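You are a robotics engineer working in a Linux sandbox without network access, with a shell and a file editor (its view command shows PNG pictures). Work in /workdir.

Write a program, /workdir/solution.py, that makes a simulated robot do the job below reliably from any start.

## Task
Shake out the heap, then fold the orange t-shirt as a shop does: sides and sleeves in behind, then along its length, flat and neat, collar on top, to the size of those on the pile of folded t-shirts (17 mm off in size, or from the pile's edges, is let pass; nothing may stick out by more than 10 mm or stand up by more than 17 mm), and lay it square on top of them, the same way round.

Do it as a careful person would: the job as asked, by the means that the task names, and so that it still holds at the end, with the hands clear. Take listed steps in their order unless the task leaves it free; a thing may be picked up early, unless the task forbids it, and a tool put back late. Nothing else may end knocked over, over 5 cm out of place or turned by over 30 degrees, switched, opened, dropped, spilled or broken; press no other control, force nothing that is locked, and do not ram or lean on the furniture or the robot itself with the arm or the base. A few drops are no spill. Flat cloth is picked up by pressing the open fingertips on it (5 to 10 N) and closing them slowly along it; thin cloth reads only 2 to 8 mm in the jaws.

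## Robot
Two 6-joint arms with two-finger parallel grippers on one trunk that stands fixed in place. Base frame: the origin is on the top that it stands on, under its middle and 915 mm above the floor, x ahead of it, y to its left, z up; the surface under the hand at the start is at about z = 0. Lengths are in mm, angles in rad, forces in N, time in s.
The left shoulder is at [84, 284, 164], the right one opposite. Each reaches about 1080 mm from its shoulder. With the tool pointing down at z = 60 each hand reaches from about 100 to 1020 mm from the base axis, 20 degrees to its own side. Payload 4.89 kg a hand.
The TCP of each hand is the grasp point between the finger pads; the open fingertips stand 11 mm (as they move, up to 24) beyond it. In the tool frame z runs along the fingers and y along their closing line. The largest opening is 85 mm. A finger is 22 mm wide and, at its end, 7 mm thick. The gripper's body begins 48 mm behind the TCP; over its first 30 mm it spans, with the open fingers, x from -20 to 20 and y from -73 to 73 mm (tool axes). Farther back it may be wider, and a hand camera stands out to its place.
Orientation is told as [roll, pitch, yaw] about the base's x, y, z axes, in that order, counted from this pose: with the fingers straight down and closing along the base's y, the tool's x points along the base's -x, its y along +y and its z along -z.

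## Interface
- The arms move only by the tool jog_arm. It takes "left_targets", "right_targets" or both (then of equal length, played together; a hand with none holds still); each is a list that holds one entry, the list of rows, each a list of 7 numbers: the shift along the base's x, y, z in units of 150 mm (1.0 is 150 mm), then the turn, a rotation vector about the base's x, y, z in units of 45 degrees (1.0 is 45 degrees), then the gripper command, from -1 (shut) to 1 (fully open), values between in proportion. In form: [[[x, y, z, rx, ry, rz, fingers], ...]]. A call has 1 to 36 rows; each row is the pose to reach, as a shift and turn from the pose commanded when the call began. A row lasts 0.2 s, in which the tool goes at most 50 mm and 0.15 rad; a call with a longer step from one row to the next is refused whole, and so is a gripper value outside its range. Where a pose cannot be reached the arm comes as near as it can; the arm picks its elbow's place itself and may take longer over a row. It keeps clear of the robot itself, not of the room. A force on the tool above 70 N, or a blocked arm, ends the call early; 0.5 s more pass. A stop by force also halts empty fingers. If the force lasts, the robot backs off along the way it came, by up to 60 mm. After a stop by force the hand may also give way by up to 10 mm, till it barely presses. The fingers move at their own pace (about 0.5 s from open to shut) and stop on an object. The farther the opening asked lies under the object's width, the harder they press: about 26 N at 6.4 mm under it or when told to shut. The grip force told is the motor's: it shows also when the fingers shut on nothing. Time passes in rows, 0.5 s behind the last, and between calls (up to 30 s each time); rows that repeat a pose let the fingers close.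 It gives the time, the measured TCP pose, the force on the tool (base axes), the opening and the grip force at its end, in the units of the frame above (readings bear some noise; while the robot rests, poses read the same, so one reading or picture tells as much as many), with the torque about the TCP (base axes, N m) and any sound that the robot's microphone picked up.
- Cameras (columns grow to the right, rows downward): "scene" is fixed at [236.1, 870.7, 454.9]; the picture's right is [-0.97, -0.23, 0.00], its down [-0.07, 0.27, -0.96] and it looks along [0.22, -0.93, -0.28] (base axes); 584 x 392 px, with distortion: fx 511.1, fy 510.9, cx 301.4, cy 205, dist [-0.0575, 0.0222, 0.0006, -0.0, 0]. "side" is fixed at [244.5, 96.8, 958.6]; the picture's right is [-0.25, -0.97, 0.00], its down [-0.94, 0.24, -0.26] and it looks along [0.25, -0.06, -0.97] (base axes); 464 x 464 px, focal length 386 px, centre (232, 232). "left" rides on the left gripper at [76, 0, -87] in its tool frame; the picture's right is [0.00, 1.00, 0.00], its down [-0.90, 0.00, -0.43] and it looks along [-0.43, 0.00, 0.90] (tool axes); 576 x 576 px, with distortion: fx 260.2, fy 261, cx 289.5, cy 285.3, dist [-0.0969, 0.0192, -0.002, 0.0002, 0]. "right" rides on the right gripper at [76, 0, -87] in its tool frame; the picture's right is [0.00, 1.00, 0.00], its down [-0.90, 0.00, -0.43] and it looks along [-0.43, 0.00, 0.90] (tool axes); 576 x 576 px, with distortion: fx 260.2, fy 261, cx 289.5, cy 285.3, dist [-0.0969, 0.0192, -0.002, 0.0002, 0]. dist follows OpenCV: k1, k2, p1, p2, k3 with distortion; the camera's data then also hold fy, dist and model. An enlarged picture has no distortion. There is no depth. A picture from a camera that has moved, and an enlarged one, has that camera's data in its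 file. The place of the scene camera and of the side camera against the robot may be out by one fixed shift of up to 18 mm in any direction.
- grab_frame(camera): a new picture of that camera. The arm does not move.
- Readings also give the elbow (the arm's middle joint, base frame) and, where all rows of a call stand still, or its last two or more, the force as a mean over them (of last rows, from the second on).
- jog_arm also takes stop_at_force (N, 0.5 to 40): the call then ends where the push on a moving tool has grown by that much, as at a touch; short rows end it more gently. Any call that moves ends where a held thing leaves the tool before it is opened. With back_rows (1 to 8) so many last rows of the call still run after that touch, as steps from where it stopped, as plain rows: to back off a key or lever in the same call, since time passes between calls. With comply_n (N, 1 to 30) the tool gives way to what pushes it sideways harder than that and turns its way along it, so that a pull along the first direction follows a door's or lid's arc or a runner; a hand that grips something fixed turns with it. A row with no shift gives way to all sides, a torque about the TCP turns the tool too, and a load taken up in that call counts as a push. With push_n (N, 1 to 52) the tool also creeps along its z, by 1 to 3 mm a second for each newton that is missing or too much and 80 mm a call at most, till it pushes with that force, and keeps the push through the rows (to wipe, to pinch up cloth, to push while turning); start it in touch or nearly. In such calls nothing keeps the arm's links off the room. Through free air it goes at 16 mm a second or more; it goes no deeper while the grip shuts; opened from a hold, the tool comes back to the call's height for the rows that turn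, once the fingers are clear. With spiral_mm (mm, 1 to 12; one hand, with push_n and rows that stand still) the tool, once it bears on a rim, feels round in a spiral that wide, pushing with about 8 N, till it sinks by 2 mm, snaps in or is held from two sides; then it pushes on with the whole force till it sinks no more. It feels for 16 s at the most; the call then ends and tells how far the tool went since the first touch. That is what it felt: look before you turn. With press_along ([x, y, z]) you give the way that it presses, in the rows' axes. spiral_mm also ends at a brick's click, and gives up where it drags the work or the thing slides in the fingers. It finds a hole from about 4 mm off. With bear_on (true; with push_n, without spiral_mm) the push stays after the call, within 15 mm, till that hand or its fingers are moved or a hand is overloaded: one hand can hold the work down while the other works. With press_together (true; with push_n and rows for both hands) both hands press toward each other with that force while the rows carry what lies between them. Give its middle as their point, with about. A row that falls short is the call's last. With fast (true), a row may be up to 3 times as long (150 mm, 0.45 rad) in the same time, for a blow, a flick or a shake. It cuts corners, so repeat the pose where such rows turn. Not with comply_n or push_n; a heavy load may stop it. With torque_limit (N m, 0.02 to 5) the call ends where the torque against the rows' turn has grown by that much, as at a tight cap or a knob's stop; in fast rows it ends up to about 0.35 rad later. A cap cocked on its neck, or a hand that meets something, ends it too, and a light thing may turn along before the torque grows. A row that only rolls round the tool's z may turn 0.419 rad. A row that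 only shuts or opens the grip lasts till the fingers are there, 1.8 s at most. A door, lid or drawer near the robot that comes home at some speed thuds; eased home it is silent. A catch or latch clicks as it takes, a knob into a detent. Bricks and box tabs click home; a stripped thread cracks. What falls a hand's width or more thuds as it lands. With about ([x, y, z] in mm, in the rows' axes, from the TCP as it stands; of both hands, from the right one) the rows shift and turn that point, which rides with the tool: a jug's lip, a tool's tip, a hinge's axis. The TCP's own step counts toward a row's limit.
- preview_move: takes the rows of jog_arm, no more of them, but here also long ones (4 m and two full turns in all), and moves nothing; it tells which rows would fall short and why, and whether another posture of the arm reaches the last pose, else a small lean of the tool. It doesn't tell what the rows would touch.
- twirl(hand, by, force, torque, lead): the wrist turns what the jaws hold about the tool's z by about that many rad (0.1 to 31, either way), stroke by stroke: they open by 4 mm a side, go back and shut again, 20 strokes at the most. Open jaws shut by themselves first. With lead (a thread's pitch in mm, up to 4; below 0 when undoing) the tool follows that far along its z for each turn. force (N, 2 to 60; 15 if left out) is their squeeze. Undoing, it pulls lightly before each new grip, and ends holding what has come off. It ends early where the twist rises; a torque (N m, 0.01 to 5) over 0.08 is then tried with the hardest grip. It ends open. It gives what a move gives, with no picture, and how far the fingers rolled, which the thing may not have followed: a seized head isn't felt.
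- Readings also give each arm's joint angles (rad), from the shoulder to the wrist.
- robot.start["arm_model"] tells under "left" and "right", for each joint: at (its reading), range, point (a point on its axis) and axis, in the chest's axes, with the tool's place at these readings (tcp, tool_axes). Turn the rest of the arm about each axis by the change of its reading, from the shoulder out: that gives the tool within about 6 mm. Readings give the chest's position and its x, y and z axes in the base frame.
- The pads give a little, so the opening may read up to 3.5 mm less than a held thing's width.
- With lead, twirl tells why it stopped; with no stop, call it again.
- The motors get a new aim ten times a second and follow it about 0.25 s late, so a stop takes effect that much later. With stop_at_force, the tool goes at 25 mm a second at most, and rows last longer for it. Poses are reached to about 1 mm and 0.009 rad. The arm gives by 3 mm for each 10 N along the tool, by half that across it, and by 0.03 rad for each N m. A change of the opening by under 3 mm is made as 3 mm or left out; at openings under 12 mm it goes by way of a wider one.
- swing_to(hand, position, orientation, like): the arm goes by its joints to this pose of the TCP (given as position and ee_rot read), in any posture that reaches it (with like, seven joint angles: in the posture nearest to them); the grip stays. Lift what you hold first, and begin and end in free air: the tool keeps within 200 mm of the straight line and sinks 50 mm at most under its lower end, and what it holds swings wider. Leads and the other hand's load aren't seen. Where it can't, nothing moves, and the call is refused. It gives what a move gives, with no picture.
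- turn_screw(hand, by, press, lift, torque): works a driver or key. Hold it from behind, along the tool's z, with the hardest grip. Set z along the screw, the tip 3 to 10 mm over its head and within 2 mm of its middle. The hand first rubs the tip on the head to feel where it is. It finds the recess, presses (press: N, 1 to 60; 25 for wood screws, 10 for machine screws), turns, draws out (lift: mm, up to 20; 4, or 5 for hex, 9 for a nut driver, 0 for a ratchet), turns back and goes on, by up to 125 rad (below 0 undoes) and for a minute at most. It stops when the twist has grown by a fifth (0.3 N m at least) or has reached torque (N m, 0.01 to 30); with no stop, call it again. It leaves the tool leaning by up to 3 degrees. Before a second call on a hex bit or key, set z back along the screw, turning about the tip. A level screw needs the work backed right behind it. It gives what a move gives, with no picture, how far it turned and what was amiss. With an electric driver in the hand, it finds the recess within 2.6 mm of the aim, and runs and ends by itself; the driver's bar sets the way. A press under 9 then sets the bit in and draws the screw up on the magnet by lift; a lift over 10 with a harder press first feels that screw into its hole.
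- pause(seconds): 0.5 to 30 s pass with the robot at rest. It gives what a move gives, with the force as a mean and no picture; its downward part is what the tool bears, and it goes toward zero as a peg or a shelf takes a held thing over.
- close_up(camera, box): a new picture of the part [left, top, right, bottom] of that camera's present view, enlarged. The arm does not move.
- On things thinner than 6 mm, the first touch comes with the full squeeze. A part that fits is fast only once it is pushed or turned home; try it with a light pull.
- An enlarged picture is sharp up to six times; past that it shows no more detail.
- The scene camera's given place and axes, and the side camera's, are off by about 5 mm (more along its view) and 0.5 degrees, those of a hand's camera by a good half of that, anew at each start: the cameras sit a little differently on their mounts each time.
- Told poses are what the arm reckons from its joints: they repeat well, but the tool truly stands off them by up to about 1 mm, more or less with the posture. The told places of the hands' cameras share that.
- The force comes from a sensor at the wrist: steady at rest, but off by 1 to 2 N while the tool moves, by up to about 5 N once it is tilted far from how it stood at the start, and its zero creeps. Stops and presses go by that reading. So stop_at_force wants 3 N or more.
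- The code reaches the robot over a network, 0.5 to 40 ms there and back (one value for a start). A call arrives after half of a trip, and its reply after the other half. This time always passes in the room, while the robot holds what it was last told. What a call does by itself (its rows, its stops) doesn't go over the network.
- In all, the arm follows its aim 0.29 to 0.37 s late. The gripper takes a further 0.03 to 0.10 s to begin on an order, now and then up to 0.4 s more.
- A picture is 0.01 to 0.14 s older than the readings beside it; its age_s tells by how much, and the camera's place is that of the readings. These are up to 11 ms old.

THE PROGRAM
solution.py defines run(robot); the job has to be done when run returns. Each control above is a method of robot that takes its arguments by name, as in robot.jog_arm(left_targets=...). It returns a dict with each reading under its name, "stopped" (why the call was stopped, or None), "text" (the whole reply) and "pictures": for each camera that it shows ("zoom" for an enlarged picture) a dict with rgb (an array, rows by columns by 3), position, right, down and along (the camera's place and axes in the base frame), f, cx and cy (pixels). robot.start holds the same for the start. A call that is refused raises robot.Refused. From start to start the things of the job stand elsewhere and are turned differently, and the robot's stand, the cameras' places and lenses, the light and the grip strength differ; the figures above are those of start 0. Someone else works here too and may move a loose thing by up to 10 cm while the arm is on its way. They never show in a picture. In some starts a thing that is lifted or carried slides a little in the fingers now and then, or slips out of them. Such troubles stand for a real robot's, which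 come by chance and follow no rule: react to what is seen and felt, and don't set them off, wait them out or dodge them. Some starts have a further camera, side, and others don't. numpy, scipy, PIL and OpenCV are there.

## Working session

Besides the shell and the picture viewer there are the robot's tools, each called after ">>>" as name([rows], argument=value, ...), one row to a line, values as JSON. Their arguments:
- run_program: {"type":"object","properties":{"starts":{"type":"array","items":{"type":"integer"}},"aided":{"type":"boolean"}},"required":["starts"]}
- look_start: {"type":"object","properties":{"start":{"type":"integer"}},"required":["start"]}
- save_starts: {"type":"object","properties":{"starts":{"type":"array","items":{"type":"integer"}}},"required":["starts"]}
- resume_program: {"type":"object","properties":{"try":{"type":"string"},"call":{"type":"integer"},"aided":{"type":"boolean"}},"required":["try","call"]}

Start 0 reads:
clock: 0.0
left_position: [594.2, 380.1, 276.8]
left_ee_rot: [-0.002, 0.0, 0.0]
left_ft_force: [0.0, 0.0, 0.0]
left_torque: [0.0, 0.0, 0.0]
left_width: 85.2
left_grasp_force: 0.0
left_joint angles: [-0.178, 0.077, 0.0, 1.67, 1.747, 1.569, -0.178]
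left_elbow: [92.9, 418.8, 588.1]
right_position: [558.2, -56.7, 281.6]
right_ee_rot: [0.002, 0.0, -0.002]
right_ft_force: [0.0, 0.0, 0.0]
right_torque: [0.0, 0.0, 0.0]
right_width: 85.2
right_grasp_force: 0.0
right_joint angles: [0.41, 0.269, 0.0, 1.431, 1.7, 1.571, 0.412]
right_elbow: [160.7, -368.9, 574.0]
chest position: [0.1, -0.1, 164.0]
chest axes: [[1.0, -0.0002, 0.0], [0.0002, 1.0, 0.0], [0.0, 0.0, 1.0]]
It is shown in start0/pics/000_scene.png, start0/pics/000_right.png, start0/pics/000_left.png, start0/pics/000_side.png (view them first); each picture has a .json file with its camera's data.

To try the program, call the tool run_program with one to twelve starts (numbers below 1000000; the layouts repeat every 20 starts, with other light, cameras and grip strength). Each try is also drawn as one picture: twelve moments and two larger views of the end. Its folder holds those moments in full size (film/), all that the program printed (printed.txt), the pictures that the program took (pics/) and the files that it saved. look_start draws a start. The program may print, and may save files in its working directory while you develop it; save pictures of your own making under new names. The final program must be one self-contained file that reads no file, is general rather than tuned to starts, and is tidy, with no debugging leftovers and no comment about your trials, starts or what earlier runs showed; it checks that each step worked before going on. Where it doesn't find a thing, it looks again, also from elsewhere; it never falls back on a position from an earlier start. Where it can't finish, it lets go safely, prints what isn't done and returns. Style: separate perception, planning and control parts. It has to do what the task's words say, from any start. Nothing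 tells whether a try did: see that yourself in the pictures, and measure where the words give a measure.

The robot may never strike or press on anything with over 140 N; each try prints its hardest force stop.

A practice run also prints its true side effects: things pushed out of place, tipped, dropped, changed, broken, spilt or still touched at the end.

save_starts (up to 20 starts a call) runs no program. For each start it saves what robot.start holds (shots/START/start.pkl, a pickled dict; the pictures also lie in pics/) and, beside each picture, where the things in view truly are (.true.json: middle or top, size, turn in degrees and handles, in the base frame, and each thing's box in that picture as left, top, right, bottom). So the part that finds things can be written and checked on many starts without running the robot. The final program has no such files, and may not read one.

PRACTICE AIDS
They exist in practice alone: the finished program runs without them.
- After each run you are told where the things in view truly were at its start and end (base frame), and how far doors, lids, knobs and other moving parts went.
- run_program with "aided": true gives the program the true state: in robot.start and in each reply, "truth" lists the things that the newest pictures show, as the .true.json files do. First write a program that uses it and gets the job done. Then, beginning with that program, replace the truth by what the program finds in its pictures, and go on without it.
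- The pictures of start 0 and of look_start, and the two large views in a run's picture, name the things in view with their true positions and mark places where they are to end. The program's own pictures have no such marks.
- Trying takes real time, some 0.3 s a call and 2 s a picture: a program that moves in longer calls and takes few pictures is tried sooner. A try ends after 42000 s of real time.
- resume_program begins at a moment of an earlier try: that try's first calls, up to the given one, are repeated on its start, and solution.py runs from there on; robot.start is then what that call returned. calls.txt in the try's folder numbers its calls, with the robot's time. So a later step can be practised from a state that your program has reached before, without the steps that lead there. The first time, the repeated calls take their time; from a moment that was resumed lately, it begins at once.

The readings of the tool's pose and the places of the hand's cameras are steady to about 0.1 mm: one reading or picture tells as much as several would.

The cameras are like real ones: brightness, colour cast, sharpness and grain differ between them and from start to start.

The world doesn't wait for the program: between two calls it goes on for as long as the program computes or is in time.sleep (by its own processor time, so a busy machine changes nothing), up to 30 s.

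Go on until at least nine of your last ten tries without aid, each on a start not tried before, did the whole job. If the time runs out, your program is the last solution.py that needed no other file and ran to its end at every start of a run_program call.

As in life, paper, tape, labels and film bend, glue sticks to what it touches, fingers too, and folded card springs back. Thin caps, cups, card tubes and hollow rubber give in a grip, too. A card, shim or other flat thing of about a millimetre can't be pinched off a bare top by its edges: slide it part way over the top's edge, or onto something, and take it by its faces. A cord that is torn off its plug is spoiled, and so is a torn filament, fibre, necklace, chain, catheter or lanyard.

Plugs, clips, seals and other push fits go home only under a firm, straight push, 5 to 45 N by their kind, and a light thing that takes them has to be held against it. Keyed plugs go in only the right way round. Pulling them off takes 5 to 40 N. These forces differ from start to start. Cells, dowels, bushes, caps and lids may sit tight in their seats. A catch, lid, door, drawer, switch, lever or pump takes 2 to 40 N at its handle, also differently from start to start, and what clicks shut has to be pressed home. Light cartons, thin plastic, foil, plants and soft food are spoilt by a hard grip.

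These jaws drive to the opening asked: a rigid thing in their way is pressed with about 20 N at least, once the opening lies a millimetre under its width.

```bash
cd /workdir && ls -laR . | head -50 && nproc && free -g && python3 -c "import numpy, scipy, cv2, PIL; print(numpy.__version__, scipy.__version__, cv2.__version__, PIL.__version__)"; python3 --version; pip list 2>/dev/null
```

```text
.:
total 16
drwxr-xr-x  4 agent agent 4096 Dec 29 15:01 .
drwxr-xr-x 22 root  root  4096 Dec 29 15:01 ..
drwxr-xr-x  2 agent agent 4096 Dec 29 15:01 pics
drwxr-xr-x  3 agent agent 4096 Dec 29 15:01 start0

./pics:
total 8
drwxr-xr-x 2 agent agent 4096 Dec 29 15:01 .
drwxr-xr-x 4 agent agent 4096 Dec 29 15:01 ..

./start0:
total 12
drwxr-xr-x 3 agent agent 4096 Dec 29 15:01 .
drwxr-xr-x 4 agent agent 4096 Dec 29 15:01 ..
drwxr-xr-x 2 agent agent 4096 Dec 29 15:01 pics

./start0/pics:
total 1576
drwxr-xr-x 2 agent agent   4096 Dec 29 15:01 .
drwxr-xr-x 3 agent agent   4096 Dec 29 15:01 ..
-rw-r--r-- 1 agent agent    271 Jan  1  1970 000_left.json
-rw-r--r-- 1 agent agent 443519 Jan  1  1970 000_left.png
-rw-r--r-- 1 agent agent    268 Jan  1  1970 000_right.json
-rw-r--r-- 1 agent agent 397378 Jan  1  1970 000_right.png
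-rw-r--r-- 1 agent agent    271 Jan  1  1970 000_scene.json
-rw-r--r-- 1 agent agent 349289 Jan  1  1970 000_scene.png
-rw-r--r-- 1 agent agent    195 Jan  1  1970 000_side.json
-rw-r--r-- 1 agent agent 387644 Jan  1  1970 000_side.png
2
               total        used        free      shared  buff/cache   available
Mem:               3           0           3           0           0           3
Swap:              0           0           0
2.3.5 1.16.1 4.12.0 12.3.0
Python 3.13.15
```

View /workdir/start0/pics/000_scene.png

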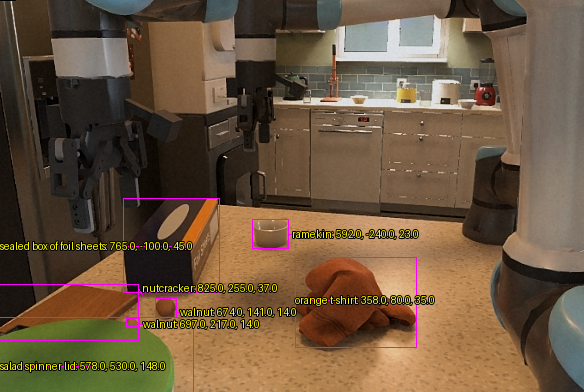

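View /workdir/start0/pics/000_side.png

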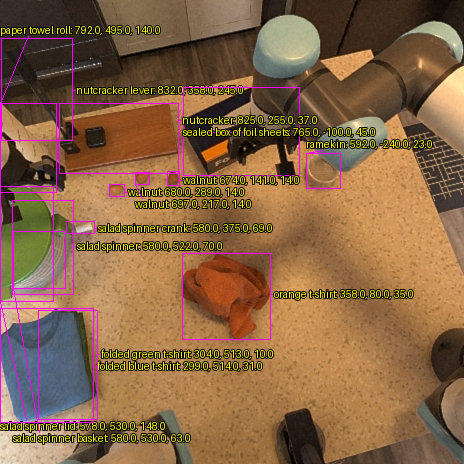

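View /workdir/start0/pics/000_left.png

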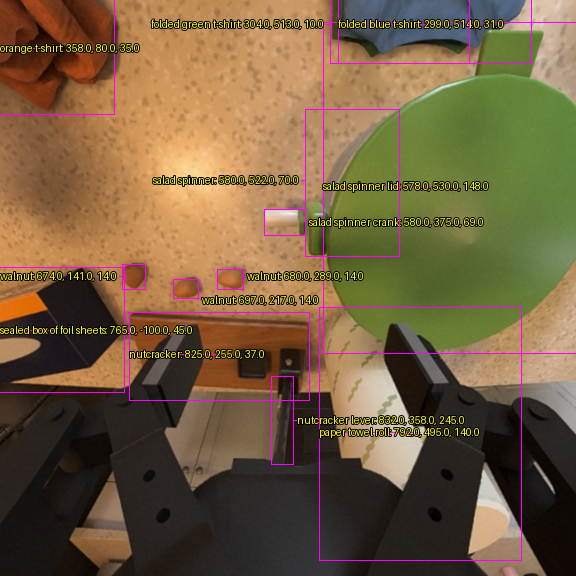

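View /workdir/start0/pics/000_right.png

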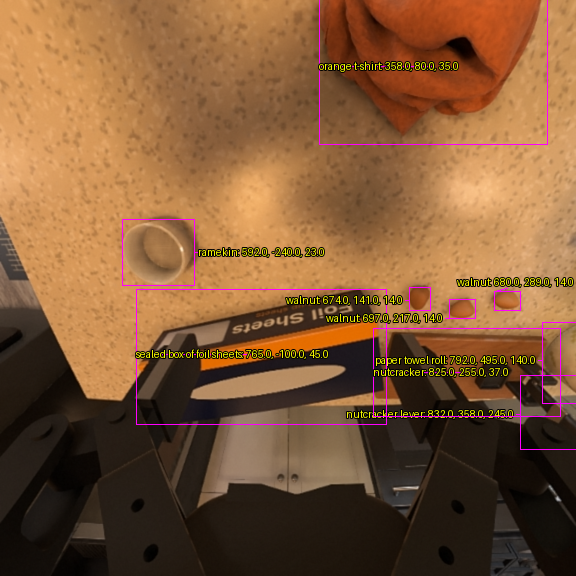

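>>> save_starts(starts=[0,1,2,3,4,5,6,7,8,9,10,11,12,13,14,15,16,17,18,19])

```text
shots/0: start.pkl, pics/000_scene.true.json, pics/000_right.true.json, pics/000_left.true.json, pics/000_side.true.json
shots/1: start.pkl, pics/000_scene.true.json, pics/000_right.true.json, pics/000_left.true.json, pics/000_side.true.json
shots/2: start.pkl, pics/000_scene.true.json, pics/000_right.true.json, pics/000_left.true.json, pics/000_side.true.json
shots/3: start.pkl, pics/000_scene.true.json, pics/000_right.true.json, pics/000_left.true.json, pics/000_side.true.json
shots/4: start.pkl, pics/000_scene.true.json, pics/000_right.true.json, pics/000_left.true.json, pics/000_side.true.json
shots/5: start.pkl, pics/000_scene.true.json, pics/000_right.true.json, pics/000_left.true.json, pics/000_side.true.json
shots/6: start.pkl, pics/000_scene.true.json, pics/000_right.true.json, pics/000_left.true.json, pics/000_side.true.json
shots/7: start.pkl, pics/000_scene.true.json, pics/000_right.true.json, pics/000_left.true.json, pics/000_side.true.json
shots/8: start.pkl, pics/000_scene.true.json, pics/000_right.true.json, pics/000_left.true.json, pics/000_side.true.json
shots/9: start.pkl, pics/000_scene.true.json, pics/000_right.true.json, pics/000_left.true.json, pics/000_side.true.json
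shots/10: start.pkl, pics/000_scene.true.json, pics/000_right.true.json, pics/000_left.true.json, pics/000_side.true.json
shots/11: start.pkl, pics/000_scene.true.json, pics/000_right.true.json, pics/000_left.true.json, pics/000_side.true.json
shots/12: start.pkl, pics/000_scene.true.json, pics/000_right.true.json, pics/000_left.true.json, pics/000_side.true.json
shots/13: start.pkl, pics/000_scene.true.json, pics/000_right.true.json, pics/000_left.true.json, pics/000_side.true.json
shots/14: start.pkl, pics/000_scene.true.json, pics/000_right.true.json, pics/000_left.true.json, pics/000_side.true.json
shots/15: start.pkl, pics/000_scene.true.json, pics/000_right.true.json, pics/000_left.true.json, pics/000_side.true.json
shots/16: start.pkl, pics/000_scene.true.json, pics/000_right.true.json, pics/000_left.true.json, pics/000_side.true.json
shots/17: start.pkl, pics/000_scene.true.json, pics/000_right.true.json, pics/000_left.true.json, pics/000_side.true.json
shots/18: start.pkl, pics/000_scene.true.json, pics/000_right.true.json, pics/000_left.true.json, pics/000_side.true.json
shots/19: start.pkl, pics/000_scene.true.json, pics/000_right.true.json, pics/000_left.true.json, pics/000_side.true.json
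```

```bash
cd /workdir && cat start0/pics/*.json; echo; ls -R shots | head -40
```

```text
{"position": [517.2, 379.3, 362.6], "right": [-0.0004, 1.0, -0.0017], "down": [0.9031, 0.0011, 0.4294], "along": [0.4294, -0.0013, -0.9031], "f": 260.2, "cx": 289.5, "cy": 285.3, "fy": 261.0, "dist": [-0.0969, 0.0192, -0.002, 0.0002, 0], "model": "radial", "age_s": 0.07}{"position": [481.7, -56.4, 368.7], "right": [0.0007, 1.0, 0.0], "down": [0.9028, -0.0006, 0.4299], "along": [0.4299, -0.0002, -0.9028], "f": 260.2, "cx": 289.5, "cy": 285.3, "fy": 261.0, "dist": [-0.0969, 0.0192, -0.002, 0.0002, 0], "model": "radial", "age_s": 0.098}{"position": [236.1, 870.7, 454.9], "right": [-0.9727, -0.232, 0.0], "down": [-0.0655, 0.2746, -0.9593], "along": [0.2226, -0.9332, -0.2823], "f": 511.1, "cx": 301.4, "cy": 205.0, "fy": 510.9, "dist": [-0.0575, 0.0222, 0.0006, -0.0, 0], "model": "radial", "age_s": 0.098}{"position": [244.5, 96.8, 958.6], "right": [-0.2477, -0.9688, 0.0], "down": [-0.9362, 0.2394, -0.2574], "along": [0.2494, -0.0638, -0.9663], "f": 385.6, "cx": 232.0, "cy": 232.0, "age_s": 0.092}
shots:
0
1
10
11
12
13
14
15
16
17
18
19
2
3
4
5
6
7
8
9

shots/0:
pics
start.pkl

shots/0/pics:
000_left.json
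000_left.png
000_left.true.json
000_right.json
000_right.png
000_right.true.json
000_scene.json
000_scene.png
000_scene.true.json
000_side.json
000_side.png
000_side.true.json
```

```bash
cd /workdir && cat shots/0/pics/000_side.true.json; echo; python3 -c "
import pickle
s=pickle.load(open('shots/0/start.pkl','rb'))
for k,v in s.items():
    if k=='pictures':
        for c,p in v.items(): print(c,{kk:(vv if kk!='rgb' else vv.shape) for kk,vv in p.items()})
    else: print(k,':',v)
"
```

```text
{"time_s": 0.0, "things": [{"name": "orange t-shirt", "centre": [358.0, 80.0, 35.0], "corners": [[451.0, 79.0, 7.0], [367.0, 184.0, 7.0], [238.0, 74.0, 11.0], [330.0, -26.0, 2.0]], "top_z": 117.0, "own_corners": [[402.0, 73.0, 1.0], [352.0, 53.0, 2.0], [242.0, 70.0, 1.0], [398.0, 138.0, 1.0]], "lies_open": 0.18, "neck": [329.0, 81.0, 56.0], "box": [182, 253, 270, 339]}, {"name": "salad spinner lid", "centre": [578.0, 530.0, 148.0], "handles": [[445.0, 530.0, 147.0]], "moves": "turns", "axis": [0.0, 1.0, 0.0], "pivot": [704.0, 530.0, 144.0], "now": -0.0, "shut_open": [0.0, 100.0], "box": [0, 186, 53, 301]}, {"name": "salad spinner crank", "centre": [580.0, 375.0, 69.0], "handles": [[580.0, 365.0, 62.0]], "moves": "turns", "axis": [0.0, -1.0, 0.0], "pivot": [580.0, 390.0, 105.0], "now": -0.0, "shut_open": [0.0, 360.0], "box": [66, 221, 94, 233]}, {"name": "nutcracker lever", "centre": [832.0, 358.0, 245.0], "handles": [[831.0, 351.0, 335.0]], "moves": "turns", "axis": [-1.0, 0.06, 0.0], "pivot": [833.0, 373.0, 56.0], "now": 85.0, "shut_open": [0.0, 85.0], "box": [1, 38, 72, 140]}, {"name": "salad spinner basket", "centre": [580.0, 530.0, 63.0], "moves": "turns", "axis": [0.0, 0.0, 1.0], "pivot": [580.0, 530.0, 30.0], "now": 0.0, "shut_open": [0.0, 90.0], "box": [13, 231, 65, 288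]}, {"name": "salad spinner", "centre": [580.0, 522.0, 70.0], "size": [255.0, 240.0, 140.0], "yaw": -90.0, "tilt": 0, "foot_top_z": [0.0, 140.0], "box": [12, 200, 73, 294]}, {"name": "paper towel roll", "centre": [792.0, 495.0, 140.0], "size": [126.0, 120.0, 280.0], "yaw": -3.0, "tilt": 0, "foot_top_z": [0.0, 280.0], "box": [0, 103, 56, 192]}, {"name": "walnut", "centre": [680.0, 289.0, 14.0], "size": [38.0, 32.0, 31.0], "yaw": -80.0, "tilt": 18, "foot_top_z": [-7.0, 35.0], "box": [109, 184, 124, 196]}, {"name": "sealed box of foil sheets", "centre": [765.0, -100.0, 45.0], "size": [340.0, 130.0, 90.0], "yaw": -76.0, "tilt": 0, "foot_top_z": [0.0, 90.0], "box": [183, 87, 299, 175]}, {"name": "ramekin", "centre": [592.0, -240.0, 23.0], "size": [86.0, 86.0, 45.0], "yaw": -102.0, "tilt": 0, "foot_top_z": [0.0, 45.0], "box": [306, 153, 340, 188]}, {"name": "walnut", "centre": [697.0, 217.0, 14.0], "size": [38.0, 32.0, 31.0], "yaw": -59.0, "tilt": 18, "foot_top_z": [-7.0, 35.0], "box": [135, 172, 149, 184]}, {"name": "walnut", "centre": [674.0, 141.0, 14.0], "size": [38.0, 32.0, 31.0], "yaw": 8.0, "tilt": 18, "foot_top_z": [-7.0, 35.0], "box": [167, 171, 179, 185]}, {"name": "nutcracker", "centre": [825.0, 255.0, 37.0], "size": [150.0, 296.0, 74.0], "yaw": -4.0, "tilt": 0, "foot_top_z": [0.0, 74.0], "box": [59, 103, 178, 173]}, {"name": "folded blue t-shirt", "centre": [299.0, 514.0, 31.0], "size": [189.0, 229.0, 21.0], "yaw": -85.0, "tilt": 0, "foot_top_z": [21.0, 42.0], "box": [0, 308, 93, 422]}, {"name": "folded green t-shirt", "centre": [304.0, 513.0, 10.0], "size": [189.0, 229.0, 21.0], "yaw": -86.0, "tilt": 0, "foot_top_z": [-2.0, 22.0], "box": [38, 310, 97, 419]}]}
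stopped : None
text : clock: 0.0
left_position: [594.2, 380.1, 276.8]
left_ee_rot: [-0.002, 0.0, 0.0]
left_ft_force: [0.0, 0.0, 0.0]
left_torque: [0.0, 0.0, 0.0]
left_width: 85.2
left_grasp_force: 0.0
left_joint angles: [-0.178, 0.077, 0.0, 1.67, 1.747, 1.569, -0.178]
left_elbow: [92.9, 418.8, 588.1]
right_position: [558.2, -56.7, 281.6]
right_ee_rot: [0.002, 0.0, -0.002]
right_ft_force: [0.0, 0.0, 0.0]
right_torque: [0.0, 0.0, 0.0]
right_width: 85.2
right_grasp_force: 0.0
right_joint angles: [0.41, 0.269, 0.0, 1.431, 1.7, 1.571, 0.412]
right_elbow: [160.7, -368.9, 574.0]
chest position: [0.1, -0.1, 164.0]
chest axes: [[1.0, -0.0002, 0.0], [0.0002, 1.0, 0.0], [0.0, 0.0, 1.0]]
clock : 0.0
left_position : [594.2, 380.1, 276.8]
left_ee_rot : [-0.002, 0.0, 0.0]
left_ft_force : [0.0, 0.0, 0.0]
left_torque : [0.0, 0.0, 0.0]
left_width : 85.2
left_grasp_force : 0.0
left_joint angles : [-0.178, 0.077, 0.0, 1.67, 1.747, 1.569, -0.178]
left_elbow : [92.9, 418.8, 588.1]
right_position : [558.2, -56.7, 281.6]
right_ee_rot : [0.002, 0.0, -0.002]
right_ft_force : [0.0, 0.0, 0.0]
right_torque : [0.0, 0.0, 0.0]
right_width : 85.2
right_grasp_force : 0.0
right_joint angles : [0.41, 0.269, 0.0, 1.431, 1.7, 1.571, 0.412]
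right_elbow : [160.7, -368.9, 574.0]
chest position : [0.1, -0.1, 164.0]
chest axes : [[1.0, -0.0002, 0.0], [0.0002, 1.0, 0.0], [0.0, 0.0, 1.0]]
scene {'position': array([236.1, 870.7, 454.9]), 'right': array([-0.9727, -0.232 ,  0.    ]), 'down': array([-0.0655,  0.2746, -0.9593]), 'along': array([ 0.2226, -0.9332, -0.2823]), 'f': 511.1, 'cx': 301.4, 'cy': 205.0, 'fy': 510.9, 'dist': array([-0.0575,  0.0222,  0.0006, -0.    ,  0.    ]), 'model': 'radial', 'age_s': 0.098, 'rgb': (392, 584, 3)}
right {'position': array([481.7, -56.4, 368.7]), 'right': array([7.e-04, 1.e+00, 0.e+00]), 'down': array([ 9.028e-01, -6.000e-04,  4.299e-01]), 'along': array([ 4.299e-01, -2.000e-04, -9.028e-01]), 'f': 260.2, 'cx': 289.5, 'cy': 285.3, 'fy': 261.0, 'dist': array([-0.0969,  0.0192, -0.002 ,  0.0002,  0.    ]), 'model': 'radial', 'age_s': 0.098, 'rgb': (576, 576, 3)}
left {'position': array([517.2, 379.3, 362.6]), 'right': array([-4.0e-04,  1.0e+00, -1.7e-03]), 'down': array([0.9031, 0.0011, 0.4294]), 'along': array([ 0.4294, -0.0013, -0.9031]), 'f': 260.2, 'cx': 289.5, 'cy': 285.3, 'fy': 261.0, 'dist': array([-0.0969,  0.0192, -0.002 ,  0.0002,  0.    ]), 'model': 'radial', 'age_s': 0.07, 'rgb': (576, 576, 3)}
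side {'position': array([244.5,  96.8, 958.6]), 'right': array([-0.2477, -0.9688,  0.    ]), 'down': array([-0.9362,  0.2394, -0.2574]), 'along': array([ 0.2494, -0.0638, -0.9663]), 'f': 385.6, 'cx': 232.0, 'cy': 232.0, 'age_s': 0.092, 'rgb': (464, 464, 3)}
arm_model : {'left': {'at': [-0.17872, 0.07679, 0.0, 1.67098, 1.74777, 1.56975, -0.17872], 'range': [[-2.96706, 2.96706], [-1.65806, 1.95477], [0.0, 0.0], [0.03491, 2.86234], [-1.15192, 4.76475], [-2.96706, 2.96706], [-3.05433, 3.05433]], 'point': [[60.0, 420.0, 0.0], [84.5, 284.2, 0.0], [84.5, 284.2, 0.0], [93.3, 418.9, 423.8], [473.1, 487.5, 354.8], [495.6, 362.5, 354.8], [594.1, 380.2, 254.8]], 'axis': [[0.0, 0.0, -1.0], [-0.1778, 0.9841, 0.0], [0.0, 0.0, 0.0], [-0.1778, 0.9841, 0.0], [0.1778, -0.9841, 0.0], [0.9841, 0.1778, 0.0], [-0.0002, 0.001, 1.0]], 'slides': [False, False, False, False, False, False, False], 'tcp': [594.1, 380.1, 112.8], 'tool_axes': [[-1.0, 0.0, -0.0002], [0.0, 1.0, -0.001], [0.0002, -0.001, -1.0]]}, 'right': {'at': [0.41085, 0.26878, 0.0, 1.43065, 1.7003, 1.5701, 0.41172], 'range': [[-2.96706, 2.96706], [-1.65806, 1.95477], [0.0, 0.0], [0.03491, 2.86234], [-1.15192, 4.76475], [-2.96706, 2.96706], [-3.05433, 3.05433]], 'point': [[60.0, -420.0, 0.0], [4.9, -293.5, 0.0], [4.9, -293.5, 0.0], [160.7, -368.5, 409.8], [517.1, -213.2, 359.5], [466.4, -96.8, 359.5], [558.1, -56.8, 259.6]], 'axis': [[0.0, 0.0, 1.0], [-0.3994, 0.9168, 0.0], [0.0, 0.0, 0.0], [-0.3994, 0.9168, 0.0], [0.3994, -0.9168, 0.0], [-0.9168, -0.3994, -0.001], [0.0006, 0.001, -1.0]], 'slides': [False, False, False, False, False, False, False], 'tcp': [558.2, -56.6, 117.5], 'tool_axes': [[-1.0, 0.001, -0.0006], [0.001, 1.0, 0.001], [0.0006, 0.001, -1.0]]}}
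```

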